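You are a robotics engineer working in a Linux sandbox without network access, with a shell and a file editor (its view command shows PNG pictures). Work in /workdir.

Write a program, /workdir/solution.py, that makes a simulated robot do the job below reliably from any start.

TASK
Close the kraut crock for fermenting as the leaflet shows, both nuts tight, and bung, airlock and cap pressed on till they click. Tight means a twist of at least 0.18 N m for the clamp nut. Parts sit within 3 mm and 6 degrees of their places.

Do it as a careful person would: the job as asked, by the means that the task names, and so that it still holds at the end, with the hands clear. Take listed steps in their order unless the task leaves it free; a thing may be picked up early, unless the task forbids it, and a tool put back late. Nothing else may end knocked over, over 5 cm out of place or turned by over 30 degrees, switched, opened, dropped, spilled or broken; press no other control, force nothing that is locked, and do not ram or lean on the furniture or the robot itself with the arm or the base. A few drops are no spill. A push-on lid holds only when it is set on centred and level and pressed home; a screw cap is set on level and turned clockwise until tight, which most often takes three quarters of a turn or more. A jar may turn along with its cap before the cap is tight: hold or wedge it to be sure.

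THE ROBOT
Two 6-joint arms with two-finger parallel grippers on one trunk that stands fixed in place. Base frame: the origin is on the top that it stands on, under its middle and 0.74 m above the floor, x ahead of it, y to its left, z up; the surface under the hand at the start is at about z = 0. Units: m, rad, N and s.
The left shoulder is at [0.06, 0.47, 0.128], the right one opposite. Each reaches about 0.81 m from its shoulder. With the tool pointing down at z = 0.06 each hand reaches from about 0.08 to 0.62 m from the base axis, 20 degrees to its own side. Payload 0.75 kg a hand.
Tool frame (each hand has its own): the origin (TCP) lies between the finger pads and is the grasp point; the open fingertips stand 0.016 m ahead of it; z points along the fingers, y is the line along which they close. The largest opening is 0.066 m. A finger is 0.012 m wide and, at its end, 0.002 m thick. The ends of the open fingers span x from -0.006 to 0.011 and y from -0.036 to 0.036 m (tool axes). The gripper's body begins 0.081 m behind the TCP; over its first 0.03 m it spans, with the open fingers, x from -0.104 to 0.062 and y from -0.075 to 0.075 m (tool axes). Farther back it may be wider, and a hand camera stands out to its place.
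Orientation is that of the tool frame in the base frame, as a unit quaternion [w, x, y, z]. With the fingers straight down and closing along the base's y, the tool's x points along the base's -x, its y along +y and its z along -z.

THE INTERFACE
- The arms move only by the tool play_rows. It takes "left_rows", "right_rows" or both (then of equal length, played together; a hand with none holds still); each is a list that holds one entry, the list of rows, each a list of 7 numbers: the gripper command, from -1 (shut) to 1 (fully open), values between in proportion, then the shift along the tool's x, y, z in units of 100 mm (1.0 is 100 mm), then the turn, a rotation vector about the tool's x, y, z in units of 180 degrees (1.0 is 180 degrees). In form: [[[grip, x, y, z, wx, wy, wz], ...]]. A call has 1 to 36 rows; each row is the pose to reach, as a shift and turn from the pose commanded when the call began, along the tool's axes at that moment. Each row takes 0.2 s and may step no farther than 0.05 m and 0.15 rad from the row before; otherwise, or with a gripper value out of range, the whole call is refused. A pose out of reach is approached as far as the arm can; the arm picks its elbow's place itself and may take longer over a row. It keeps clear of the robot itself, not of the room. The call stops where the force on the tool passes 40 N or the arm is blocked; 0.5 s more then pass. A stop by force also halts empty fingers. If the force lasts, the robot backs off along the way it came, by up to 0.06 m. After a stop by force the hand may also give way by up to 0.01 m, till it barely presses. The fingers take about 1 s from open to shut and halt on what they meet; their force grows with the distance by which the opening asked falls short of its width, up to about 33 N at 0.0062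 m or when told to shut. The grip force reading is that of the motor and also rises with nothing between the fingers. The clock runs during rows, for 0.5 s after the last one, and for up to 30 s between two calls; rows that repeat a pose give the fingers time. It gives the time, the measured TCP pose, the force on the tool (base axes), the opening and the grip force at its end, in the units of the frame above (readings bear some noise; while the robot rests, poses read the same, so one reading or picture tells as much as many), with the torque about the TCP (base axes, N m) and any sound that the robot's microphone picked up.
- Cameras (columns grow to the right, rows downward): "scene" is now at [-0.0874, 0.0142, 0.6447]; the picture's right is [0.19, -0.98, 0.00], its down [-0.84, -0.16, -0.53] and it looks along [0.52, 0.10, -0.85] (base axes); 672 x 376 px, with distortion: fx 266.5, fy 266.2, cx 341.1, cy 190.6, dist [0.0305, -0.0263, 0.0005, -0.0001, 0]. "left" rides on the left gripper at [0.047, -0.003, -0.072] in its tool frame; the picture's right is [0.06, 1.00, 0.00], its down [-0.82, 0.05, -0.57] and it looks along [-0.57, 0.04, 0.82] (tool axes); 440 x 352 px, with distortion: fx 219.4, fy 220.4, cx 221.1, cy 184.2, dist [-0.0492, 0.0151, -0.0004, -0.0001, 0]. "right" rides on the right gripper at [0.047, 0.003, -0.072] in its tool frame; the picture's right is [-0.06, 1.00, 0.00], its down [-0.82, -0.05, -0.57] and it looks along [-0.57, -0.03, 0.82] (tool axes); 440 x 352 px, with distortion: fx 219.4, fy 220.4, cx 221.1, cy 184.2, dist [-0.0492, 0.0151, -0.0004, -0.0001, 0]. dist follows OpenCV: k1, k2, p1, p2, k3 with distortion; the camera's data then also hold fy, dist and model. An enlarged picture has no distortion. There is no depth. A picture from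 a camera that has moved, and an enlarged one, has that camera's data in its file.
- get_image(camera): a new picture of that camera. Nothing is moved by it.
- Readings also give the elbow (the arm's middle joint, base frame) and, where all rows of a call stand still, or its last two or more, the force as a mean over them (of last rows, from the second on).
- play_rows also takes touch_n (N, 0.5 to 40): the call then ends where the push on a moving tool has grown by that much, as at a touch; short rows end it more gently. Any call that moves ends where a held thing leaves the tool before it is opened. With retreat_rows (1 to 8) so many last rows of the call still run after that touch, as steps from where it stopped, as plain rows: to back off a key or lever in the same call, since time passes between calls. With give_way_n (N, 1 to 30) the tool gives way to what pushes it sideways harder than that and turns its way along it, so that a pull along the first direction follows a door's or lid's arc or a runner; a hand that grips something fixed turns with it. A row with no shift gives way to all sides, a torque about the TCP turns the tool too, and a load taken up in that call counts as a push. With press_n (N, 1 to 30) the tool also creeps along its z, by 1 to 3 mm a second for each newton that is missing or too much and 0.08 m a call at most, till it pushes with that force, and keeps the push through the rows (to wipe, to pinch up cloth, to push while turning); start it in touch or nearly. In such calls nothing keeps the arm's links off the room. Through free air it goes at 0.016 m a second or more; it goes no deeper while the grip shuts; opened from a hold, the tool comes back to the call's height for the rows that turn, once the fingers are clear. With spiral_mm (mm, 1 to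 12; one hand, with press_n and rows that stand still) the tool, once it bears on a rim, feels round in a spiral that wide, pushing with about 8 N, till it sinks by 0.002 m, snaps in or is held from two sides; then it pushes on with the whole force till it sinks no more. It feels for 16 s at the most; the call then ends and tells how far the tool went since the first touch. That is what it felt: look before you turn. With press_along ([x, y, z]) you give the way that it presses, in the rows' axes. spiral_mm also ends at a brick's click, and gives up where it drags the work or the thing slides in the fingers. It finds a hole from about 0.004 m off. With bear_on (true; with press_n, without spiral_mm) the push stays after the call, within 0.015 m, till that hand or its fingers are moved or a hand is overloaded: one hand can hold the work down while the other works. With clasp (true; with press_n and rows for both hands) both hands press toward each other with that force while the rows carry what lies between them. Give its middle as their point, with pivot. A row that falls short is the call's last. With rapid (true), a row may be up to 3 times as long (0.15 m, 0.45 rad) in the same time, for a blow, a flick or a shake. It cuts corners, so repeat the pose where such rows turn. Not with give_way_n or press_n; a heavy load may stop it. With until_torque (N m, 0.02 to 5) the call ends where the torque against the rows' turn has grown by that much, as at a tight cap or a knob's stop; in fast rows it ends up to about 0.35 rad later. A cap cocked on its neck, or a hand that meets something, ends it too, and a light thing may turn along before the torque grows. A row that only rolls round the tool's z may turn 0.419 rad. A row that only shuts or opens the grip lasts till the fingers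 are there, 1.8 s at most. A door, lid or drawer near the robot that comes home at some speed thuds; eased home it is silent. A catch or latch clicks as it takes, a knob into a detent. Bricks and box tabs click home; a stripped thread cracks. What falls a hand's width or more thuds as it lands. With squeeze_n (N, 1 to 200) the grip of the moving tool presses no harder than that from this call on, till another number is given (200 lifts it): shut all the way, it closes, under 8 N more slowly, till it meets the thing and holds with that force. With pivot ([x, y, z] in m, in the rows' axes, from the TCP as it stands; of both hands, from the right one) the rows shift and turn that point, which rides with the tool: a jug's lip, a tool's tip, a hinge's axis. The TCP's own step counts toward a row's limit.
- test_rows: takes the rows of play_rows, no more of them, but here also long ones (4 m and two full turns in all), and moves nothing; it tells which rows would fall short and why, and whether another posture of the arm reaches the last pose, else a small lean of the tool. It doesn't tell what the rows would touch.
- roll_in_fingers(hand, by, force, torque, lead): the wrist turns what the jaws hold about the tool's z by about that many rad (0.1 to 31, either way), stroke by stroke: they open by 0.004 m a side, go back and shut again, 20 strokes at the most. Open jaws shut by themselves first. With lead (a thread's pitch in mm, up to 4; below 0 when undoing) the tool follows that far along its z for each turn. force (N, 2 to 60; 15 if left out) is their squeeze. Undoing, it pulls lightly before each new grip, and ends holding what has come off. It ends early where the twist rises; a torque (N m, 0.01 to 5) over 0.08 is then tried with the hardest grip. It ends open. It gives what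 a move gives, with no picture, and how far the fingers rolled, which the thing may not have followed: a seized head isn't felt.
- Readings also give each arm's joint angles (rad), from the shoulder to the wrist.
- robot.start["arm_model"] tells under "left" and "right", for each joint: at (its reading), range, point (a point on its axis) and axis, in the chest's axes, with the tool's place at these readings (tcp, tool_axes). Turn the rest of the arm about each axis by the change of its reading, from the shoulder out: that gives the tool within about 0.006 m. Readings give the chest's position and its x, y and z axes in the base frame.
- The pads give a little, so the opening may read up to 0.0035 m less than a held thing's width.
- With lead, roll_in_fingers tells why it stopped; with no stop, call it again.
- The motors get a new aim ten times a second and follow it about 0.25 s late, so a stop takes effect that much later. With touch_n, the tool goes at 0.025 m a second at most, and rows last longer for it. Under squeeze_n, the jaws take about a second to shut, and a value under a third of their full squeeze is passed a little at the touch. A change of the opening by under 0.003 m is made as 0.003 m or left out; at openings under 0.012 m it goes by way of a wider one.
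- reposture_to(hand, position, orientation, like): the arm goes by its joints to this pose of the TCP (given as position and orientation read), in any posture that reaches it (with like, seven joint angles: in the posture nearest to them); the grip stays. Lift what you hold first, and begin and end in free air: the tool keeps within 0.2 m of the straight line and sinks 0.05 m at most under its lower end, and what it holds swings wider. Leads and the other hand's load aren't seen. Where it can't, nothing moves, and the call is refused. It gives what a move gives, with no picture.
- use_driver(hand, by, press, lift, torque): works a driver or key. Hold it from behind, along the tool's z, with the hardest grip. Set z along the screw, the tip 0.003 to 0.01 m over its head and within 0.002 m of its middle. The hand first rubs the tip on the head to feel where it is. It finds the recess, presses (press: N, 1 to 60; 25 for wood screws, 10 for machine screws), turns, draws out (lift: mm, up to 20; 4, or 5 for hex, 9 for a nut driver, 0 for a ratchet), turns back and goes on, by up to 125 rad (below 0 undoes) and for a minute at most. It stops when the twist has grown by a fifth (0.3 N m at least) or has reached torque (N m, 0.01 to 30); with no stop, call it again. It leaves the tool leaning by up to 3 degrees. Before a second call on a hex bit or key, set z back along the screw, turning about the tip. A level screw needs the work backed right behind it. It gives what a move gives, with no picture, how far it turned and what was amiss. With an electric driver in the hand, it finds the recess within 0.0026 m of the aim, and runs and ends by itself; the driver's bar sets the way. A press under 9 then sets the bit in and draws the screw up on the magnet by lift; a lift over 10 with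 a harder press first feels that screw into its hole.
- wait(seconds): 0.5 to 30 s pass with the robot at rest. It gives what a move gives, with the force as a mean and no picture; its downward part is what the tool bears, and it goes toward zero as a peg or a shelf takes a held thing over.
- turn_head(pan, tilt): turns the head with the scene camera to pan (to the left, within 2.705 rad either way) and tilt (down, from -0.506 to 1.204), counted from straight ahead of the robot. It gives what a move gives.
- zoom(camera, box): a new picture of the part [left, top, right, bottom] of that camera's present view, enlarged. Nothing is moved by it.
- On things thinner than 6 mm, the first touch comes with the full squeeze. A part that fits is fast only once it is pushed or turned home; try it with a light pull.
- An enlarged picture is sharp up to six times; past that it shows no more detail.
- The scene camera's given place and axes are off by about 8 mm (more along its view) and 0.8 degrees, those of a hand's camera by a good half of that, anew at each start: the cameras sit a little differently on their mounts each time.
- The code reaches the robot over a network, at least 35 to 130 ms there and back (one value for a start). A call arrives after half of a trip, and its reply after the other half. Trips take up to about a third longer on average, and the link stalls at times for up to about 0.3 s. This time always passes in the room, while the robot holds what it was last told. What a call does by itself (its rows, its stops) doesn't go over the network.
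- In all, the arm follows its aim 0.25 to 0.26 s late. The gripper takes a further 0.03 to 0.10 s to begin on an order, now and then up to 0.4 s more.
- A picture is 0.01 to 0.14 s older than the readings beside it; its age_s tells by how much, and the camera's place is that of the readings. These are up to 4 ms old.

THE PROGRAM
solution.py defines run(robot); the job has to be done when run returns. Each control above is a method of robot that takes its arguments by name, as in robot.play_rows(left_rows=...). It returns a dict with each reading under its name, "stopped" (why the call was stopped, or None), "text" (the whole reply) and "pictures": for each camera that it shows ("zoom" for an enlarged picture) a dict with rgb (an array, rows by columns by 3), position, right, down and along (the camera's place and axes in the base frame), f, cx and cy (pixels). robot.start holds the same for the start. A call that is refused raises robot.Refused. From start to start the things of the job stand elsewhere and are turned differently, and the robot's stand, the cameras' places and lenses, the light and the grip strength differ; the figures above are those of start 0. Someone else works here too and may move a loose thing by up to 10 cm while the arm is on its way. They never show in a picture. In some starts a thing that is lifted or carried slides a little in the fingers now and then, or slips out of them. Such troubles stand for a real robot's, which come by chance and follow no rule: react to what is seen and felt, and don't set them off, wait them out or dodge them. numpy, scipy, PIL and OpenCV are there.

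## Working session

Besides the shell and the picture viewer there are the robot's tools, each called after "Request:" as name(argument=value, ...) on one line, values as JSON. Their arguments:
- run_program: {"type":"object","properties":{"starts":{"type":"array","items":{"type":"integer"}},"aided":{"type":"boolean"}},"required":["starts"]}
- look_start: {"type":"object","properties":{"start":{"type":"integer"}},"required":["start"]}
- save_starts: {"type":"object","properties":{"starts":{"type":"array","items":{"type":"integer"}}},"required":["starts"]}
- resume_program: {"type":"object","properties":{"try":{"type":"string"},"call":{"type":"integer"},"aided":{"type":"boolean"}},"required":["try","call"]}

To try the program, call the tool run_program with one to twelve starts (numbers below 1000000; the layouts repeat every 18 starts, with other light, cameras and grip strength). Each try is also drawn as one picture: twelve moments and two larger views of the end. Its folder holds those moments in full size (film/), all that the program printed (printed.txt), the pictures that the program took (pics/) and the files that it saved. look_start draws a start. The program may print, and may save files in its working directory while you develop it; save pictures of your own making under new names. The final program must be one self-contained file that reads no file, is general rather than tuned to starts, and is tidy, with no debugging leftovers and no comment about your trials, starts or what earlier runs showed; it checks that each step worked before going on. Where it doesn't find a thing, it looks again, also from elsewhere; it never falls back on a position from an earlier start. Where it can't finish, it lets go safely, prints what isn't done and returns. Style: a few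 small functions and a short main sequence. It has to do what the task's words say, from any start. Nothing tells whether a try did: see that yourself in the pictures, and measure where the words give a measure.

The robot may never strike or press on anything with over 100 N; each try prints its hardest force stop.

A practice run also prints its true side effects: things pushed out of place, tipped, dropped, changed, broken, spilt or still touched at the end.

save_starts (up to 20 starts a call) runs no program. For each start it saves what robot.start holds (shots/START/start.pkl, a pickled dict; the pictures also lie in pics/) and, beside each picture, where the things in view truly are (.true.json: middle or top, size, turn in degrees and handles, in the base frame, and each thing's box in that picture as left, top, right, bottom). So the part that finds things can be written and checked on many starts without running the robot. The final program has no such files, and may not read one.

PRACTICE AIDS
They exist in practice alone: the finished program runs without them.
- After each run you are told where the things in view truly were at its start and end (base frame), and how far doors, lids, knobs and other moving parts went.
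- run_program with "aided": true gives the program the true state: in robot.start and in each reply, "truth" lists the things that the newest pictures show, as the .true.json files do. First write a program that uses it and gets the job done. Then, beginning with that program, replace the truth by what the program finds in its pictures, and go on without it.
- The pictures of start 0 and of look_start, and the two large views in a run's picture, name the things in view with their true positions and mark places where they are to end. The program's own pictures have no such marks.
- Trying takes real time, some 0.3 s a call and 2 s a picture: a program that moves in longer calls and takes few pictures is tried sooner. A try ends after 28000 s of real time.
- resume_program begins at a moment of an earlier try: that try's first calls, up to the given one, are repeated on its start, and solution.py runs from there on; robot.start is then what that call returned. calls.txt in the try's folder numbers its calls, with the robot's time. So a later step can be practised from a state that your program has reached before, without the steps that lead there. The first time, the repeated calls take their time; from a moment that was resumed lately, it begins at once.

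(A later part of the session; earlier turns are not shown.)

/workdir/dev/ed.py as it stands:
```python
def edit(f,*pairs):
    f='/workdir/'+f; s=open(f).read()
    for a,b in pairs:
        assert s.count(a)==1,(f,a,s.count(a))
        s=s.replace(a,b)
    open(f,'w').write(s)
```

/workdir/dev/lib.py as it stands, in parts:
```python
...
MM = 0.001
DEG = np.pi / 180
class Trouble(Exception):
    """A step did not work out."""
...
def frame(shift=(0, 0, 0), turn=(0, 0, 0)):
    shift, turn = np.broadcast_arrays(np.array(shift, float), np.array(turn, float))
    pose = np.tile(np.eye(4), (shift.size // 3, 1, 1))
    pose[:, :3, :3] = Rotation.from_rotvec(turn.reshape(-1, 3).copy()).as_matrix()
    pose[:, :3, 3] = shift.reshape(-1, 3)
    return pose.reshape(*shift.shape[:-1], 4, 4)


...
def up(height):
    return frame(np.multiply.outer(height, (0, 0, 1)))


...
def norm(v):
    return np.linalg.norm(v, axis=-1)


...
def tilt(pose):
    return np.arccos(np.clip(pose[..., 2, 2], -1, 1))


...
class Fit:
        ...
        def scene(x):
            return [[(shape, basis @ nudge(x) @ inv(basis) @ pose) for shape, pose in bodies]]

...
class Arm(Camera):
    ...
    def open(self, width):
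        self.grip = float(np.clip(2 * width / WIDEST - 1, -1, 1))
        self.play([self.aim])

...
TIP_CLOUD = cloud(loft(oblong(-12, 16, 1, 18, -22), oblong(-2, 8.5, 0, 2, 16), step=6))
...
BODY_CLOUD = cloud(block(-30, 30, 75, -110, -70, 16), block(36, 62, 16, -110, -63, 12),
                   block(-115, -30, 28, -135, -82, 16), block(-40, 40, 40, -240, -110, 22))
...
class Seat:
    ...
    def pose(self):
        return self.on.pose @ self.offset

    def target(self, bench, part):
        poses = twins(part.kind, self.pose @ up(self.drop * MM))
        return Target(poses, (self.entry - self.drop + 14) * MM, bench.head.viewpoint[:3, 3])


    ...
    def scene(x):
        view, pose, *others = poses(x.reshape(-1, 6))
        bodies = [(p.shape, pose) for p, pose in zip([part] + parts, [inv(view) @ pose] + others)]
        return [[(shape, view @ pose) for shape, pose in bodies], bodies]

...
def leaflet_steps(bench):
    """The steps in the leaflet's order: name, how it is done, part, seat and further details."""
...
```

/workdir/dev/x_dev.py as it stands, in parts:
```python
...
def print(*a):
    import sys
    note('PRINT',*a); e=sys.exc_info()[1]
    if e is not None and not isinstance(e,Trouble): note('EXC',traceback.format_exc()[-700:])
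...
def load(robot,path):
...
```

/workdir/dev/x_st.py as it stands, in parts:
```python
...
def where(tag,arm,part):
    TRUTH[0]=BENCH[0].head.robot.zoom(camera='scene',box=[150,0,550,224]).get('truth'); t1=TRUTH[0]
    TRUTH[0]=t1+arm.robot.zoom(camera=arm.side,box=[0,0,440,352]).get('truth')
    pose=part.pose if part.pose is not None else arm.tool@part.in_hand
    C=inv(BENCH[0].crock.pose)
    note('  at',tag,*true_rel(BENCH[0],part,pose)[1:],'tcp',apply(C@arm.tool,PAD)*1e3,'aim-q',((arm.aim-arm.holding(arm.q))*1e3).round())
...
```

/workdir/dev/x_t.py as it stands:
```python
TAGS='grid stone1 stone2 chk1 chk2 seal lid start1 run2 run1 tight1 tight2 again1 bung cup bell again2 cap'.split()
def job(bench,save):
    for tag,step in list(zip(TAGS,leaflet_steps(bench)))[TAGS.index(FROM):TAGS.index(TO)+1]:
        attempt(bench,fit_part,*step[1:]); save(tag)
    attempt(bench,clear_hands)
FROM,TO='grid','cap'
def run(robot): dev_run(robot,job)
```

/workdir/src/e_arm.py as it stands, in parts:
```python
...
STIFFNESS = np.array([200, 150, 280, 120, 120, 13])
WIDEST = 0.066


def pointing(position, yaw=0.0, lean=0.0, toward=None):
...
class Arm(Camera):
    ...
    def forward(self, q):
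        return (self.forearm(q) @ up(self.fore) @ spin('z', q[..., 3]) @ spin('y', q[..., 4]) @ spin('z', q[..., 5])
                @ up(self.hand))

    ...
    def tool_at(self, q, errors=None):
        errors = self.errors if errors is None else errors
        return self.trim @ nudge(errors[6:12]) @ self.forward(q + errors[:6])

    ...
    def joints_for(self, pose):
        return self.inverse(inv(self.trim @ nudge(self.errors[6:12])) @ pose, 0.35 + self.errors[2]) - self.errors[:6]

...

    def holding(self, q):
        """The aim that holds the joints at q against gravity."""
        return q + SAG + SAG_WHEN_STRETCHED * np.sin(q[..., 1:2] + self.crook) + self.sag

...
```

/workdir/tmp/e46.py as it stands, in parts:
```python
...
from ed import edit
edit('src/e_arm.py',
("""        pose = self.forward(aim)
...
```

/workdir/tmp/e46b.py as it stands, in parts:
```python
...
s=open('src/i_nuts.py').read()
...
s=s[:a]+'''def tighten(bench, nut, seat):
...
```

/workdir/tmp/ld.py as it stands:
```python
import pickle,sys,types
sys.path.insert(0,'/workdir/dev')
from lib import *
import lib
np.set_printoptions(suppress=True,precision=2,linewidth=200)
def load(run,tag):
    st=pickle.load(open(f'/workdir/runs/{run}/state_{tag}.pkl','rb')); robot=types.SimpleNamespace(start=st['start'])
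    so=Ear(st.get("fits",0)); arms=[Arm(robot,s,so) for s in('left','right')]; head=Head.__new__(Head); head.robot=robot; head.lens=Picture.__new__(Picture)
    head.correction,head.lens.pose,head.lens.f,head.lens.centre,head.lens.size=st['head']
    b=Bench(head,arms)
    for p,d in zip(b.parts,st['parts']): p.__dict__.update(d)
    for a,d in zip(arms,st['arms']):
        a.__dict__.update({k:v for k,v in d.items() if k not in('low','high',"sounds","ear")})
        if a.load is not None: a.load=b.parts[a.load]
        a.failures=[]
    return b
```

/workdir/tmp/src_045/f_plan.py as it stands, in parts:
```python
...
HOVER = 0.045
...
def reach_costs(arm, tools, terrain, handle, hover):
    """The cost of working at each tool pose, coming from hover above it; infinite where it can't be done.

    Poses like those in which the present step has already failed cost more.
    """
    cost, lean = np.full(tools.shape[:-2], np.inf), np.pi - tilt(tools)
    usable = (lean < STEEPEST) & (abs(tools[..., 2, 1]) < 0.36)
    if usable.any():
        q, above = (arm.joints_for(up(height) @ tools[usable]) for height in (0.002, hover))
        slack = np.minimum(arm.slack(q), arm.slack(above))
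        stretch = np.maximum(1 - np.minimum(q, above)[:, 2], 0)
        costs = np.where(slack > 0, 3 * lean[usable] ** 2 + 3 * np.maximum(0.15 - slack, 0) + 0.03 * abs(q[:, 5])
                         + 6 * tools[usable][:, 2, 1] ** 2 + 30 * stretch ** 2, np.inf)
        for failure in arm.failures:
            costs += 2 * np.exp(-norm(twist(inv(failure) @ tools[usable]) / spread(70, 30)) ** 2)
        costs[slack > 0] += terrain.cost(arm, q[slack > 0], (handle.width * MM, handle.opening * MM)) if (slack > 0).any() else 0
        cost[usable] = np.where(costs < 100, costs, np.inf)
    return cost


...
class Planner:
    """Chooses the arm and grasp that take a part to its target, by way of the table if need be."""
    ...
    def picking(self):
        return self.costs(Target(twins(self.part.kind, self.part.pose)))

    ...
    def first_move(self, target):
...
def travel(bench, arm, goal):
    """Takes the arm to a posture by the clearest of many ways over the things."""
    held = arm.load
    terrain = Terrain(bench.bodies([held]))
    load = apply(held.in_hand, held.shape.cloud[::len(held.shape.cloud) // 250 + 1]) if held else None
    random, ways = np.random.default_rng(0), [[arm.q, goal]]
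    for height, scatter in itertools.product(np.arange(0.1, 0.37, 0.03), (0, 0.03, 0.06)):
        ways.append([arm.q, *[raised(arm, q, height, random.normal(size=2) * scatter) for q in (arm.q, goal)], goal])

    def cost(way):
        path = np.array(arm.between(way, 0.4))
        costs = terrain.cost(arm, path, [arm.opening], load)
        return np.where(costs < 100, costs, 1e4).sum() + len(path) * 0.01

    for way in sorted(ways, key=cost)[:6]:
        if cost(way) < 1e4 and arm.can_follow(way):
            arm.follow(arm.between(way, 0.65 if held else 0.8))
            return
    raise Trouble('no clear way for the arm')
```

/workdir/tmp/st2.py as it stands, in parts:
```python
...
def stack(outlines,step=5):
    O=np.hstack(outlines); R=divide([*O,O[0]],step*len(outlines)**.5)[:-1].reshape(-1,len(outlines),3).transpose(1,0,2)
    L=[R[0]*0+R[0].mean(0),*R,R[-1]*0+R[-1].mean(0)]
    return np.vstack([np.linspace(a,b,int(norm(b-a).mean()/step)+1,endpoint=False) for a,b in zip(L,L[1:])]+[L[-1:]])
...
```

```bash
cd /workdir && cat > tmp/k48.py <<'E'
import pickle,sys
sys.path.insert(0,'dev')
from lib import *
np.set_printoptions(suppress=True,precision=3,linewidth=200)
Q,Y,S,B,T,sh,upper,crook=pickle.load(open('tmp/k47.pkl','rb'))
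pts=np.vstack([BODY_CLOUD,TIP_CLOUD+(0,.033,0),(TIP_CLOUD+(0,.033,0))*(1,-1,1)])
P=pts@T[Y][:,:3,:3].transpose(0,2,1)+T[Y][:,None,:3,3]
r=norm(P[...,:2]); i=r.argmin(1); rm=r.min(1); near=P[np.arange(len(P)),i]
img=np.full((600,1500,3),255,np.uint8)
def sc(k,x,y,c,xr,yr):
    col=cv2.applyColorMap(np.uint8(255*(c-c.min())/(np.ptp(c)+1e-9))[:,None],cv2.COLORMAP_JET)[:,0]
    for a,b,cc in zip(x,y,col): cv2.circle(img,(int(k*500+20+460*(a-xr[0])/(xr[1]-xr[0])),int(580-560*(b-yr[0])/(yr[1]-yr[0]))),2,cc.tolist(),-1)
    cv2.rectangle(img,(k*500+20,20),(k*500+480,580),(0,0,0))
sc(0,rm,near[:,2],pts[i,0],(0,.14),(0,.45)); sc(1,rm,Q[Y][:,2],pts[i,2],(0,.14),(2,3)); sc(2,norm(T[Y][:,:2,3]),T[Y][:,2,3],rm,(0.06,.34),(0,.22))
cv2.imwrite('tmp/a.png',img)
E
python3 tmp/k48.py
```

```text
(no output)
```

View /workdir/tmp/a.png

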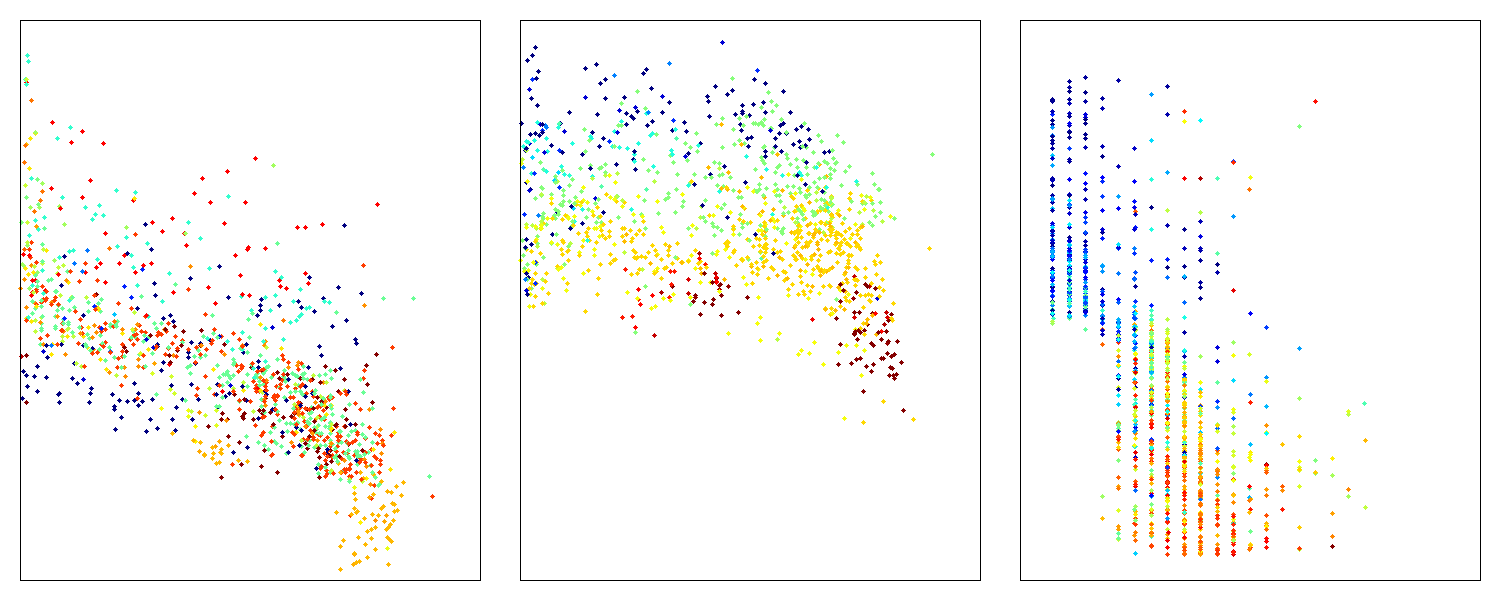

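```bash
cd /workdir && cat > tmp/k49.py <<'E'
import pickle,sys
sys.path.insert(0,'dev')
from lib import *
from scipy.optimize import minimize
np.set_printoptions(suppress=True,precision=3,linewidth=200)
Q,Y,S,B,T,sh,upper,crook=pickle.load(open('tmp/k47.pkl','rb'))
# keep near-boundary + far negatives subsample
near=norm(T[:,:2,3])<.26
Q,Y,S,B,T=Q[near],Y[near],S[near],B[near],T[near]
def dist(p,K):
    z0,z1=p[:2]; s=p[2:].reshape(K,4)
    pts=np.vstack([s[:,:3],s[:,:3]*(1,-1,1)]); r=np.r_[s[:,3],s[:,3]]
    P=pts@T[:,:3,:3].transpose(0,2,1)+T[:,None,:3,3]
    P[...,2]-=P[...,2].clip(z0,z1)
    return (norm(P)-r).min(1)
def loss(p,K):
    d=dist(p,K)/.004
    return (np.where(Y,3*np.minimum(np.logaddexp(0,d),8),np.minimum(np.logaddexp(0,-d),8))).sum()
for K,init in ((3,[0,0,-.01,.11, -.08,0,-.11,.12, 0,.03,-.09,.12]),(4,[0,0.02,-.0,.11, -.08,0,-.11,.12, 0,.04,-.09,.12,.04,0,-.09,.11]),(5,[0,0.02,-.0,.11, -.08,0,-.11,.12, 0,.04,-.09,.12,.04,0,-.09,.11,0,0,-.2,.13])):
    r=minimize(lambda x:loss(x/100,K),np.r_[0.03,.08,init]*100,method='L-BFGS-B',options=dict(maxiter=60,eps=1e-3)); p=r.x/100
    d=dist(p,K)
    print(K,r.fun,p[:2],'\n',p[2:].reshape(K,4)); print('bad d pct',np.percentile(d[Y],[1,10,50,90,95,99,100])*1000,'ok d<0',(d[~Y]<0).sum(),np.percentile(d[~Y],[0,.1,1])*1000)
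    i=np.where(Y&(d>.012))[0]
    for j in i[:12]: print(round(d[j]*1000),Q[j]*(-S[j],1,1,1,1,1),T[j,:3,3],T[j,:3,2])
E
python3 tmp/k49.py
```

```text
3 5497.610860750011 [0.031 0.034] 
 [[ 0.045  0.043  0.033  0.079]
 [-0.047  0.    -0.127  0.17 ]
 [-0.001  0.033 -0.048  0.157]]
bad d pct [-25.568 -17.128  -6.543  12.439  27.236  55.892 110.572] ok d<0 835 [-26.902 -17.342  -7.983]
30 [ 1.244 -0.824  2.494  0.47   1.937 -2.309] [ 0.09  -0.002  0.187] [ 0.26   0.552 -0.792]
48 [ 1.34  -0.186  2.289  0.226  1.826 -2.873] [ 0.07  -0.109  0.145] [ 0.052  0.727 -0.685]
15 [-0.161 -0.471  2.499 -0.106  1.409  2.828] [0.13 0.   0.1 ] [-0.268 -0.149 -0.952]
21 [-1.178 -0.895  2.518  0.284  1.682  1.058] [ 0.078 -0.044  0.157] [ 0.196  0.254 -0.947]
15 [-1.174 -0.235  2.639  0.817  1.175 -2.372] [ 0.181 -0.085  0.07 ] [ 0.54   0.452 -0.71 ]
28 [-0.175 -0.825  2.51   0.381  1.881  0.759] [0.049 0.063 0.173] [-0.336  0.419 -0.844]
36 [-1.198 -0.639  2.573  0.673  1.45   1.145] [ 0.158 -0.064  0.144] [ 0.517  0.378 -0.768]
19 [ 0.676 -0.432  2.811  0.183  0.497 -0.462] [ 0.158 -0.105  0.017] [ 0.263 -0.1   -0.959]
29 [-1.17  -1.167  2.557 -0.454  2.039  2.077] [ 0.065 -0.046  0.181] [ 0.243 -0.429 -0.87 ]
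43 [ 1.003 -0.897  2.551 -0.579  1.992  2.223] [ 0.088 -0.047  0.191] [ 0.168 -0.665 -0.727]
28 [ 1.154 -1.173  2.653 -0.619  1.89  -1.286] [ 0.099 -0.048  0.167] [ 0.405 -0.445 -0.799]
15 [ 0.003 -0.137  2.403  0.167  1.549 -2.94 ] [0.126 0.033 0.087] [-0.614  0.168 -0.771]
4 5501.066421952129 [0.036 0.035] 
 [[ 0.046  0.044  0.034  0.077]
 [-0.057  0.003 -0.125  0.16 ]
 [-0.001  0.033 -0.049  0.157]
 [ 0.04   0.001 -0.09   0.11 ]]
bad d pct [-25.335 -17.068  -6.527  12.405  26.492  55.948 110.18 ] ok d<0 836 [-27.391 -17.423  -7.925]
29 [ 1.244 -0.824  2.494  0.47   1.937 -2.309] [ 0.09  -0.002  0.187] [ 0.26   0.552 -0.792]
49 [ 1.34  -0.186  2.289  0.226  1.826 -2.873] [ 0.07  -0.109  0.145] [ 0.052  0.727 -0.685]
16 [-0.161 -0.471  2.499 -0.106  1.409  2.828] [0.13 0.   0.1 ] [-0.268 -0.149 -0.952]
21 [-1.178 -0.895  2.518  0.284  1.682  1.058] [ 0.078 -0.044  0.157] [ 0.196  0.254 -0.947]
15 [-1.174 -0.235  2.639  0.817  1.175 -2.372] [ 0.181 -0.085  0.07 ] [ 0.54   0.452 -0.71 ]
27 [-0.175 -0.825  2.51   0.381  1.881  0.759] [0.049 0.063 0.173] [-0.336  0.419 -0.844]
36 [-1.198 -0.639  2.573  0.673  1.45   1.145] [ 0.158 -0.064  0.144] [ 0.517  0.378 -0.768]
19 [ 0.676 -0.432  2.811  0.183  0.497 -0.462] [ 0.158 -0.105  0.017] [ 0.263 -0.1   -0.959]
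29 [-1.17  -1.167  2.557 -0.454  2.039  2.077] [ 0.065 -0.046  0.181] [ 0.243 -0.429 -0.87 ]
42 [ 1.003 -0.897  2.551 -0.579  1.992  2.223] [ 0.088 -0.047  0.191] [ 0.168 -0.665 -0.727]
28 [ 1.154 -1.173  2.653 -0.619  1.89  -1.286] [ 0.099 -0.048  0.167] [ 0.405 -0.445 -0.799]
16 [ 0.003 -0.137  2.403  0.167  1.549 -2.94 ] [0.126 0.033 0.087] [-0.614  0.168 -0.771]
5 5501.184557023984 [0.035 0.035] 
 [[ 0.047  0.044  0.036  0.076]
 [-0.057  0.004 -0.124  0.16 ]
 [-0.001  0.033 -0.049  0.157]
 [ 0.039  0.001 -0.09   0.11 ]
 [-0.    -0.    -0.2    0.13 ]]
bad d pct [-25.037 -17.077  -6.527  12.409  26.711  55.961 110.291] ok d<0 832 [-27.218 -17.381  -7.921]
29 [ 1.244 -0.824  2.494  0.47   1.937 -2.309] [ 0.09  -0.002  0.187] [ 0.26   0.552 -0.792]
49 [ 1.34  -0.186  2.289  0.226  1.826 -2.873] [ 0.07  -0.109  0.145] [ 0.052  0.727 -0.685]
16 [-0.161 -0.471  2.499 -0.106  1.409  2.828] [0.13 0.   0.1 ] [-0.268 -0.149 -0.952]
21 [-1.178 -0.895  2.518  0.284  1.682  1.058] [ 0.078 -0.044  0.157] [ 0.196  0.254 -0.947]
15 [-1.174 -0.235  2.639  0.817  1.175 -2.372] [ 0.181 -0.085  0.07 ] [ 0.54   0.452 -0.71 ]
28 [-0.175 -0.825  2.51   0.381  1.881  0.759] [0.049 0.063 0.173] [-0.336  0.419 -0.844]
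36 [-1.198 -0.639  2.573  0.673  1.45   1.145] [ 0.158 -0.064  0.144] [ 0.517  0.378 -0.768]
19 [ 0.676 -0.432  2.811  0.183  0.497 -0.462] [ 0.158 -0.105  0.017] [ 0.263 -0.1   -0.959]
29 [-1.17  -1.167  2.557 -0.454  2.039  2.077] [ 0.065 -0.046  0.181] [ 0.243 -0.429 -0.87 ]
42 [ 1.003 -0.897  2.551 -0.579  1.992  2.223] [ 0.088 -0.047  0.191] [ 0.168 -0.665 -0.727]
28 [ 1.154 -1.173  2.653 -0.619  1.89  -1.286] [ 0.099 -0.048  0.167] [ 0.405 -0.445 -0.799]
16 [ 0.003 -0.137  2.403  0.167  1.549 -2.94 ] [0.126 0.033 0.087] [-0.614  0.168 -0.771]
```

```bash
cd /workdir && cat > tmp/k50.py <<'E'
import pickle,sys
sys.path.insert(0,'dev')
from lib import *
np.set_printoptions(suppress=True,precision=3,linewidth=200)
Q,Y,S,B,T,sh,upper,crook=pickle.load(open('tmp/k47.pkl','rb'))
i=np.where(Y)[0]; Tb=(T[i]+T[i-1])/2; Qb=(Q[i]+Q[i-1])/2; Sb=S[i]
keep=abs(Qb[:,0])<1.3; Tb,Qb,Sb=Tb[keep],Qb[keep],Sb[keep]
def dist(p,T,Q,mode):
    R,H,R2,ox,oy=p[:5]; s=p[5:].reshape(-1,4)
    pts=np.vstack([s[:,:3],s[:,:3]*(1,-1,1)]); r=np.r_[s[:,3],s[:,3]]
    P=pts@T[:,:3,:3].transpose(0,2,1)+T[:,None,:3,3]
    if mode=='cyl': e=np.stack([norm(P[...,:2]-(ox,0))-R,P[...,2]-H],-1)
    else: e=np.stack([abs(P[...,0]-ox)-R,abs(P[...,1])-R-oy,P[...,2]-H],-1)
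    d1=norm(np.maximum(e,0))+np.minimum(e.max(-1),0)
    u=np.c_[np.sin(Q[:,1]+crook)*np.cos(Q[:,0]),np.sin(Q[:,1]+crook)*np.sin(Q[:,0]),np.cos(Q[:,1]+crook)][:,None]
    W=P-(0,0,.128); d2=norm(W-u*(W*u).sum(-1,keepdims=True).clip(0,upper))-R2
    return (np.minimum(d1,d2)-r).min(1)
rng=np.random.default_rng(0)
for mode in('cyl','box'):
  for K,init in ((3,[0,0,-.01,.03, -.08,0,-.11,.04, 0,.03,-.09,.05]),(5,[0,0.02,-.0,.02, -.08,0,-.11,.04, 0,.04,-.09,.04,.04,0,-.09,.03,0,0,-.2,.05])):
    best=None
    for t in range(6):
        p0=np.r_[.08,.07,.03,0,0,init]; p0=p0+rng.normal(size=len(p0))*.008*(t>0)
        r=least_squares(lambda p:np.r_[dist(p,Tb,Qb,mode)/.003,(p-p0)/.03],p0,loss='soft_l1',x_scale=.01,max_nfev=60)
        if best is None or r.cost<best.cost: best=r
    p=best.x; d=dist(p,Tb,Qb,mode); da=dist(p,T,Q,mode)
    print(mode,K,best.cost,p[:5],'\n',p[5:].reshape(-1,4),'\n',np.percentile(d,[0,1,10,50,90,99,100])*1000,np.percentile(da[~Y],[0,.1,1])*1000)
E
time python3 tmp/k50.py; python3 - <<'E'
import json,glob
for s in range(18):
    for f in glob.glob(f'/workdir/shots/{s}/pics/*scene.true.json'):
        d=json.load(open(f)); d=d if isinstance(d,list) else d.get('things',d)
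        out=[]
        for t in d:
            m=t.get('middle') or t.get('top')
            for sy in(.47,-.47):
                r=((m[0]-.06)**2+(m[1]-sy)**2)**.5
                if r<.24: out.append((t.get('name'),round(r,3)))
        print(s,out)
E
```

```text
cyl 3 1697.4344862738121 [0.086 0.079 0.031 0.007 0.006] 
 [[ 0.004 -0.034 -0.     0.032]
 [-0.068 -0.001 -0.117  0.053]
 [-0.     0.037 -0.067  0.058]] 
 [-17.309 -13.218  -8.523   0.143   8.24   54.88  119.79 ] [-14.929  -9.035  -2.519]
cyl 5 1592.5374867654455 [0.088 0.08  0.032 0.006 0.001] 
 [[ 0.004  0.034  0.001  0.03 ]
 [-0.068 -0.    -0.117  0.052]
 [-0.001  0.04  -0.063  0.053]
 [ 0.11  -0.04  -0.094 -0.011]
 [ 0.015 -0.037 -0.183  0.066]] 
 [-18.89  -12.797  -8.293   0.108   7.942  50.659  85.529] [-18.924 -10.177  -2.915]
box 3 1732.0461689138237 [ 0.053  0.057 -0.006  0.001 -0.017] 
 [[ 0.002  0.036 -0.018  0.077]
 [-0.098  0.033 -0.118  0.056]
 [ 0.     0.036 -0.087  0.1  ]] 
 [-21.699 -14.288  -7.985  -0.072   9.785  49.57  109.666] [-21.402  -9.64   -1.788]
box 5 1682.2279592580499 [ 0.05   0.055 -0.007  0.003 -0.014] 
 [[ 0.     0.035 -0.015  0.076]
 [-0.094 -0.029 -0.107  0.058]
 [-0.002  0.035 -0.093  0.102]
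 [ 0.032  0.065 -0.044  0.05 ]
 [-0.003 -0.009 -0.201  0.059]] 
 [-25.458 -14.051  -7.717  -0.116   9.384  48.924 108.676] [-23.033  -9.588  -1.905]
real	0m29.173s
user	0m57.069s
sys	0m0.156s
Traceback (most recent call last):
  File "<stdin>", line 9, in <module>
TypeError: 'NoneType' object is not subscriptable
```

```bash
cd /workdir && python3 - <<'E'
import sys; sys.path.insert(0,'dev')
from ed import edit
edit('src/e_arm.py',
("WIDEST = 0.066\n","WIDEST = 0.066\nHAND_BALLS = np.array([(0, 34, 0, 32), (0, -34, 0, 32), (0, 37, -67, 58), (0, -37, -67, 58), (-68, 0, -117, 53)]) * MM\n"),
("    def holding(self, q):",'''    def room(self, q):
        """How far the hand, taken as a few balls, keeps from the foot of its own arm."""
        balls = (self.forward(q) @ frame(HAND_BALLS[:, :3])[:, None])[..., :3, 3]
        beyond = np.stack([norm((balls - self.shoulder)[..., :2]) - 0.092, balls[..., 2] - 0.08], -1)
        return (norm(np.maximum(beyond, 0)) - HAND_BALLS[:, 3:]).min(0)

    def holding(self, q):'''))
edit('src/f_plan.py',
("        stretch = np.maximum(1 - np.minimum(q, above)[:, 2], 0)\n","        stretch = np.maximum(1 - np.minimum(q, above)[:, 2], 0)\n        cramp = np.maximum(0.025 - np.minimum(arm.room(q), arm.room(above)), 0) / 0.01\n"),
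("+ 30 * stretch ** 2, np.inf)","+ 30 * stretch ** 2 + cramp ** 2, np.inf)"),
("    raise Trouble('no clear way for the arm')","    arm.failures.append(arm.tool_at(goal))\n    raise Trouble('no clear way for the arm')"))
E
python3 build.py dev/x_dev.py dev/x_t.py; cat > tmp/p46.py <<'E'
import sys; sys.path.insert(0,'tmp')
from ld import *
for run,tag,kind in (('046_start160','again2','cap'),('046_start161','bung','cup'),('046_start158','cup','bell'),('046_start158','again2','cap'),('046_start167','again2','cap')):
    b=load(run,tag); step=[s for s in leaflet_steps(b) if s[2].kind==kind][0]; part,seat=step[2:4]
    for k in range(3):
        pl=Planner(b,part); m=pl.first_move(seat.target(b,part)); a=m.arm
        T=up(HOVER)@part.pose@m.grasp; q=a.joints_for(T); q0=a.joints_for(part.pose@m.grasp)
        print(run,kind,part.pose[:3,3],a.side,'cost %.1f'%m.cost,'pick %.1f'%pl.picking.min(),np.isfinite(pl.picking).sum(),'lean %.0f'%(180-tilt(T)/DEG),'q',q0,'room',a.room(np.array([q,q0]))*1000)
        a.failures.append(T)
E
python3 tmp/p46.py; ls shots/17/pics; python3 -c "
import json;d=json.load(open('/workdir/shots/17/pics/000_scene.true.json'));print(d)" | cut -c1-2500
```

```text
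046_start160 cap [ 0.19 -0.4   0.  ] right cost 2.6 pick 0.4 98 lean 20 q [ 0.53 -0.11  2.55 -0.01  1.09 -0.02] room [24.08 23.31]
046_start160 cap [ 0.19 -0.4   0.  ] right cost 3.9 pick 1.7 98 lean 20 q [ 0.53 -0.11  2.55 -0.01  1.09 -0.02] room [24.08 23.31]
046_start160 cap [ 0.19 -0.4   0.  ] right cost 5.2 pick 3.0 98 lean 20 q [ 0.53 -0.11  2.55 -0.01  1.09 -0.02] room [24.08 23.31]
046_start161 cup [ 0.18 -0.37  0.02] right cost 22.8 pick 14.7 46 lean 25 q [ 0.95 -0.12  2.55 -0.04  1.15  0.96] room [-10.88 -11.17]
046_start161 cup [ 0.18 -0.37  0.02] right cost 24.1 pick 16.0 46 lean 25 q [ 0.95 -0.12  2.55 -0.04  1.15  0.96] room [-10.88 -11.17]
046_start161 cup [ 0.18 -0.37  0.02] right cost 24.5 pick 17.0 46 lean 22 q [ 1.04 -0.18  2.59 -0.08  1.12 -2.08] room [-14.35 -14.88]
046_start158 bell [-0.   -0.32  0.  ] right cost 7.7 pick 3.3 15 lean 50 q [ 1.28  0.16  2.44  0.56  1.32 -2.8 ] room [23.71 16.92]
046_start158 bell [-0.   -0.32  0.  ] right cost 9.0 pick 4.7 15 lean 50 q [ 1.28  0.16  2.44  0.56  1.32 -2.8 ] room [23.71 16.92]
046_start158 bell [-0.   -0.32  0.  ] right cost 10.3 pick 6.0 15 lean 50 q [ 1.28  0.16  2.44  0.56  1.32 -2.8 ] room [23.71 16.92]
046_start158 cap [ 0.11 -0.34  0.  ] right cost 2.1 pick 0.4 91 lean 20 q [ 1.17 -0.08  2.52  0.03  1.06  0.05] room [34.4  31.91]
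046_start158 cap [ 0.11 -0.34  0.  ] right cost 3.3 pick 1.5 91 lean 20 q [ 1.11 -0.09  2.53  0.08  1.06  0.14] room [28.17 25.22]
046_start158 cap [ 0.11 -0.34  0.  ] right cost 3.8 pick 2.0 91 lean 20 q [ 1.28 -0.08  2.52 -0.06  1.06 -0.13] room [30.41 27.82]
046_start167 cap [ 0.14 -0.3   0.  ] right cost 5.3 pick 0.0 163 lean 40 q [ 0.63  0.11  2.44  0.52  1.17 -2.75] room [34.54 28.73]
046_start167 cap [ 0.14 -0.3   0.  ] right cost 6.0 pick 0.0 163 lean 0 q [ 1.15 -0.24  2.61 -0.01  0.76  0.05] room [59.93 48.33]
046_start167 cap [ 0.14 -0.3   0.  ] right cost 6.2 pick 0.2 163 lean 0 q [ 1.16 -0.26  2.63 -0.01  0.77 -2.56] room [39.04 20.09]
000_left.json
000_left.png
000_left.true.json
000_right.json
000_right.png
000_right.true.json
000_scene.json
000_scene.png
000_scene.true.json
{'time_s': 0.0, 'things': [{'name': 'kraut crock', 'centre': [0.316, 0.018, 0.075], 'size': [0.188, 0.133, 0.149], 'yaw': -88.0, 'tilt': 0, 'foot_top_z': [0.0, 0.149], 'box': [307, 162, 384, 225]}, {'name': 'pressing grid', 'centre': [0.16, 0.068, 0.019], 'size': [0.102, 0.102, 0.038], 'yaw': 104.0, 'tilt': 0, 'foot_top_z': [0.0, 0.038], 'box': [300, 240, 342, 281]}, {'name': 'weight stone', 'centre': [0.163, 0.331, 0.016], 'size': [0.098, 0.041, 0.031], 'yaw': 140.0, 'tilt': 0, 'foot_top_z': [0.0, 0.031], 'box': [192, 233, 230, 265]}, {'name': 'weight stone', 'centre': [0.469, 0.154, 0.016], 'size': [0.098, 0.041, 0.031], 'yaw': 51.0, 'tilt': 0, 'foot_top_z': [0.0, 0.031], 'box': [294, 149, 319, 170]}, {'name': 'rubber seal', 'centre': [0.441, 0.334, 0.004], 'size': [0.132, 0.132, 0.008], 'yaw': -132.0, 'tilt': 0, 'foot_top_z': [0.0, 0.008], 'box': [221, 150, 267, 185]}, {'name': 'crock lid', 'centre': [0.412, -0.282, 0.013], 'size': [0.188, 0.138, 0.026], 'yaw': 169.0, 'tilt': 0, 'foot_top_z':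 [0.0, 0.026], 'box': [424, 158, 474, 212]}, {'name': 'airlock bell', 'centre': [0.489, -0.041, 0.015], 'size': [0.022, 0.022, 0.029], 'yaw': 92.0, 'tilt': 0, 'foot_top_z': [0.0, 0.029], 'box': [363, 153, 371, 164]}, {'name': 'clamp nut', 'centre': [0.158, -0.109, 0.008], 'size': [0.028, 0.028, 0.015], 'yaw': 108.0, 'tilt': 0, 'foot_top_z': [0.0, 0.015], 'box': [388, 258, 400, 270]}, {'name': 'clamp nut', 'centre': [0.25, -0.273, 0.008], 'size': [0.028, 0.028, 0.015], 'yaw': 26.0, 'tilt': 0, 'foot_top_z': [0.0, 0.015], 'box': [450, 228, 462, 239]}, {'name': 'rubber bung', 'centre': [0.375, -0.135, 0.012], 'size': [0.03, 0.03, 0.023], 'yaw': 33.0, 'tilt': 0, 'foot_top_z': [0.0, 0.023], 'box': [394, 184, 405, 195]}, {'name': 'airlock cup', 'centre': [0.139, -0.367, 0.017], 'size': [0.033, 0.033, 0.059], 'yaw': 3.0, 'tilt': 90, 'foot_top_z': [0.0, 0.033], 'box': [495, 262, 517, 291]}, {'name': 'dust cap', 'centre': [0.403, -0.428, 0.006], 'size': [0.04, 0.04, 0.011], 'yaw': -130.0, 'tilt': 0, 'foot_top_z': [0.0, 0.011], 'box': [492, 182, 508, 195]}, {'name': 'airlock holder', 'centre': [0.235, -0.17, 0.012], 'size': [0.12, 0.05, 0.024], 'yaw': -90.0, 'tilt': 0, 'foot_top_z': [0.0, 0.024], 'box': [392, 224, 443, 248]}, {'name': 'kraut crock leaflet', 'centre': [0.639, -0.043, 0.133], 'size': [0.42, 0.193, 0.265], 'yaw': -90.0, 'tilt': 0, 'foot_top_z': [0.0, 0.265], 'box': [299, 40, 452, 152]}]}
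```

```bash
cd /workdir && ls runs | grep -E "start(17|35|53|143|161|125)$"; cat dev/n.sh; grep -n "cup" runs/044_start143/notes.txt | head -20; echo; grep -n "cup\|again\|way" runs/046_start161/notes.txt | head -40; cat runs/046_start161/printed.txt | tail -20
```

```text
034_start17
038_start35
039_start35
044_start143
046_start161
047_start161
#!/bin/bash
awk -F'[][]' -v a=$2 -v b=$3 '$2>=a && $2<=b' runs/$1/notes.txt | sed -E 's/ +/ /g; s/\[ /[/g; s/ \]/]/g; s/w 0.03 //; s/ trim.*//; s/ sight//; s/stopped in row [0-9]+ //' | cut -c1-${4:-135}
164:[1207] picked cup right cost 5.7 lean 49 w 31.8 [ 0.3 -0.5 -0.7  0.9  0.8 -0.7]
165:[1213]  sight cup r 0.86 0.87 own 0.83/0.75 [ -0.5   1.5 200.4] mis [ 2.5 27.2  0.4] trim [-0.2 -1.5 -1.1]
166:[1216]  sight cup r 0.86 0.85 own 0.83/0.71 [  0.    2.  196.5] mis [ 2.6 23.3  0.2] trim [-0.4 -1.2 -1.5]
167:[1222]  sight cup r 0.84 0.85 own 0.80/0.69 [  0.5  -0.7 192.4] mis [ 0.4 19.2  0.2] trim [-0.2 -1.3 -1.7]
168:[1231]  sight cup r 0.86 0.85 own 0.81/0.69 [  1.   -1.2 183.4] mis [ 0.8 10.3  0.8] trim [-0.4 -1.2 -1.6]
173:[1241]  sight cup r 0.87 0.86 own 0.84/0.79 [  0.7  -0.6 173.1] mis [ 0.2 -0.1  0.3] trim [ 0.  -1.2 -1.6]
174:[1241] == saved cup 1719 s cpu 221

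150:[1128] == saved again1 1719 s cpu 187
171:[1210] PRINT trying again: no clear way for the arm
178:[1222] PRINT trying again: no clear way for the arm
185:[1234] PRINT trying again: no clear way for the arm
192:[1246] PRINT trying again: no clear way for the arm
199:[1258] PRINT trying again: no clear way for the arm
206:[1270] PRINT trying again: no clear way for the arm
213:[1282] PRINT trying again: no clear way for the arm
220:[1294] PRINT trying again: no clear way for the arm
227:[1306] PRINT trying again: no clear way for the arm
234:[1318] PRINT trying again: no clear way for the arm
241:[1330] PRINT trying again: no clear way for the arm
248:[1342] PRINT trying again: no clear way for the arm
EXC Trouble('too many tries')
```

```bash
cd /workdir && cat dev/x_dev.py
```

```text
import pickle,time,os,traceback,builtins
LOG=[]; CALLS=[0]; MOVES=[]; OUT=open('notes.txt','w')
np.set_printoptions(suppress=True,precision=1,linewidth=200)
T0=time.time()
def note(*a): builtins.print(f'[{CALLS[0]}]',*[round(x,2) if isinstance(x,float) else x for x in a],flush=True,file=OUT)
def print(*a):
    import sys
    note('PRINT',*a); e=sys.exc_info()[1]
    if e is not None and not isinstance(e,Trouble): note('EXC',traceback.format_exc()[-700:])
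TRUTH=[None]
class Counted:
    def __init__(s,r): s.r=r; s.start=r.start; s.Refused=r.Refused
    def __getattr__(s,n):
        f=getattr(s.r,n)
        def g(**k):
            CALLS[0]+=1; r=f(**k)
            if 'truth' in r: TRUTH[0]=r['truth']
            if n=='test_rows' and 'every row is in' not in r['text']: note('TEST',r['text'][:200])
            if n in('zoom','test_rows','get_image') and (r.get('heard') or 'heard' in r['text']): note('SOUND IN',n,r.get('heard'),r['text'][-100:])
            if n not in('zoom','test_rows','get_image'):
                MOVES.append(dict(call=CALLS[0],name=n,opt={a:b for a,b in k.items() if 'rows' not in a},reply={a:b for a,b in r.items() if a!='pictures'}))
                for l in r['text'].split('\n'):
                    if any(w in l.lower() for w in('sound','click','thud','crack','heard')): note('SOUND',l[:150])
                if r.get('stopped'): note('STOP',r['stopped'][:110].replace('; the commanded pose is now the measured one',''))
            return r
        return g
def wrap(cls,name,after):
    f=getattr(cls,name)
    def g(*a,**k):
        r=f(*a,**k); after(r,*a,**k); return r
    setattr(cls,name,g)
def hook(name,after):
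    f=globals()[name]
    def g(*a,**k):
        r=f(*a,**k); after(r,*a,**k); return r
    globals()[name]=g
def _played(r,a,path,**k): MOVES[-1].update(side=a.side,aim=path[-1].copy(),q=a.q.copy(),tool=a.tool,sag=a.sag.copy(),rows=len(path),ok=r)
wrap(Arm,'play',_played)
_fit=fit; LAST=[None]; KEEP=[False]
def kind_of(shape): return ([k for k,v in SHAPES.items() if v is shape]+['stone'])[0]
def fit(pictures,scene,*a,**k):
    r=_fit(pictures,scene,*a,**k); LAST[0]=(pictures,scene(r.x),r); return r
def pack(p): return dict(jpg=cv2.imencode('.jpg',p.rgb,[cv2.IMWRITE_JPEG_QUALITY,97,cv2.IMWRITE_JPEG_SAMPLING_FACTOR,cv2.IMWRITE_JPEG_SAMPLING_FACTOR_444])[1],f=p.f,centre=p.centre,pose=p.pose,png=cv2.imencode('.png',(p.screen*2000).astype(np.uint16))[1])
def keep(tag):
    pictures,scene,r=LAST[0]; n=0
    for p,b in zip(pictures,scene):
        LOG.append(dict(call=CALLS[0],tag=tag,kinds=[kind_of(s) for s,_ in b],poses=[T for _,T in b],q=r.quality(slice(n,n+len(b))),pic=pack(p),truth=TRUTH[0])); n+=len(b)
def _measured(r,picture,scenes,basis,reach,sigma):
    import inspect
    if 'sight' not in [f.function for f in inspect.stack(0)[1:5]]:
        LOG.append(dict(call=CALLS[0],tag='m',kinds=[kind_of(s) for s,_ in scenes[0]],poses=r[0],q=r[1],pic=pack(picture),truth=TRUTH[0]))
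hook('measure',_measured)
def true_rel(bench,part,pose):
    if not TRUTH[0]: return ''
    c=[t for t in TRUTH[0] if t['name']=='kraut crock']; m=apply(pose,part.shape.middle)
    p=sorted([t for t in TRUTH[0] if t['name'].endswith(part.kind)],key=lambda t:norm(t['centre']-m))
    if not c or not p: return ''
    C=frame((*c[0]['centre'][:2],0),(0,0,c[0]['yaw']*DEG))
    if C[:2,0]@bench.crock.pose[:2,0]<0: C=C@spin('z',np.pi)
    return 'true',apply(inv(C),np.array(p[0]['centre']))*1e3,p[0]['tilt']
_sight=sight
def sight(bench,arm,part,seat):
    try: pose,seated=_sight(bench,arm,part,seat)
    except Trouble: r=LAST[0][2]; note(' sight failed',part.kind,(r.matched).round(),(r.expected).round()); raise
    finally: keep('sight'); qs=[round(float(l['q']),2) for l in LOG[-2:]]; r=LAST[0][2]; n=len(r.matched)//2; qs+=['own %.2f/%.2f'%(r.quality([0]),r.quality([n]))]
    rel=inv(bench.crock.pose)@pose
    note(' sight',part.kind,arm.side[0],*qs,apply(rel,part.shape.middle)*1e3,*true_rel(bench,part,pose),'mis',np.array(misfit(part,pose,seated)),'trim',(apply(arm.trim,pose[:3,3])-pose[:3,3])*1e3)
    return pose,seated
def probe(arm,nut,torque,angle,start):
    r=arm.reply; s=arm.side; g=apply(inv(start),apply(nut.pose,NUT_GRIP[:3,3]))
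    note('h %.1f turn %.0f T %s'%(nut.pose[2,3]*1e3,angle/DEG,','.join('%.2f'%t for t in torque)),'dev',(apply(arm.tool,g)-apply(start,g))*1e3,'M',r[s+'_moment'],'w',r[s+'_grip_width'],'lag6 %.0f'%((arm.aim-arm.q)[5]*1e3),truth(arm,'nut',nut.middle) if AIDED[0] else '')
hook('reach_nut',lambda r,*a:note('stroke',r[0].side,len(r[1]),180-tilt(r[1][0])/DEG))
hook('turn_nut',lambda r,arm,nut,*a,**k:note('h %.1f turns %.2f T %s'%(nut.pose[2,3]*1e3,nut.turns,','.join('%.2f'%t for t in r))))
def _pressed(r,a,goal,force,point): note('  press',force,(apply(a.tool,point)-apply(goal,point))*1e3,'Fz',a.reply[a.side+'_force'][2])
wrap(Arm,'press',_pressed)
hook('pick',lambda r,bench,part,move:r and note('picked',part.kind,move.arm.side,'cost %.1f lean %.0f'%(move.cost,180-tilt(move.arm.tool)/DEG),'w %.1f'%(move.arm.opening*1e3),twist(move.grasp@part.in_hand)/spread(1,1)))
def save(bench,start,tag):
    st=dict(start={k:v for k,v in start.items()},fits=bench.ear.fits,calls=CALLS[0],parts=[p.__dict__ for p in bench.parts],head=(bench.head.correction,bench.head.lens.pose,bench.head.lens.f,bench.head.lens.centre,bench.head.lens.size),
        arms=[{k:(bench.parts.index(v) if k=='load' and v else v) for k,v in a.__dict__.items() if k not in('robot','lens','reply','ear')} for a in bench.arms])
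    pickle.dump(st,open(f'state_{tag}.pkl','wb')); note('== saved',tag,'%.0f s'%(time.time()-T0),'cpu %.0f'%time.process_time())
    pickle.dump(dict(log=LOG,moves=MOVES),open('log.pkl','wb'))
def load(robot,path):
    st=pickle.load(open(path,'rb')); robot.start=st['start']; CALLS[0]=st['calls']
    so=Ear(st.get('fits',0)); arms=[Arm(robot,s,so) for s in('left','right')]; head=Head.__new__(Head); head.robot=robot; head.lens=Picture.__new__(Picture)
    head.correction,head.lens.pose,head.lens.f,head.lens.centre,head.lens.size=st['head']
    b=Bench(head,arms)
    for p,d in zip(b.parts,st['parts']): p.__dict__.update(d); p.not_at=p.not_at if isinstance(p.not_at,tuple) else ()
    for a,d in zip(arms,st['arms']):
        a.__dict__.update({k:v for k,v in d.items() if k not in('low','high','sounds','ear')})
        if a.load is not None: a.load=b.parts[a.load]
    return b
def dev_run(robot,job,state=None):
    robot=Counted(robot); AIDED[0]='truth' in robot.start; bench=None
    try:
        if state: bench=load(robot,state)
        else: bench=get_ready(robot); save(bench,robot.start,'ready')
        KEEP[0]=True
        job(bench,lambda tag:save(bench,robot.start,tag))
    except Exception as e:
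        note('EXC',traceback.format_exc()[-900:] if not isinstance(e,Trouble) else (e,[f.name for f in traceback.extract_tb(e.__traceback__)][2:]))
        builtins.print('EXC',repr(e)[:100])
        if bench: save(bench,robot.start,'exc')
    pickle.dump(dict(log=LOG,moves=MOVES),open('log.pkl','wb'))
def truth(arm,name,near):
    t=arm.robot.zoom(camera=arm.side,box=[0,0,440,352]).get('truth',[])
    return [([round(c*1e3) for c in x['centre']],round(x['yaw']),x['tilt']) for x in t if name in x['name'] and norm(np.array(x['centre'][:2])-near[:2])<.04]
AIDED=[False]
```

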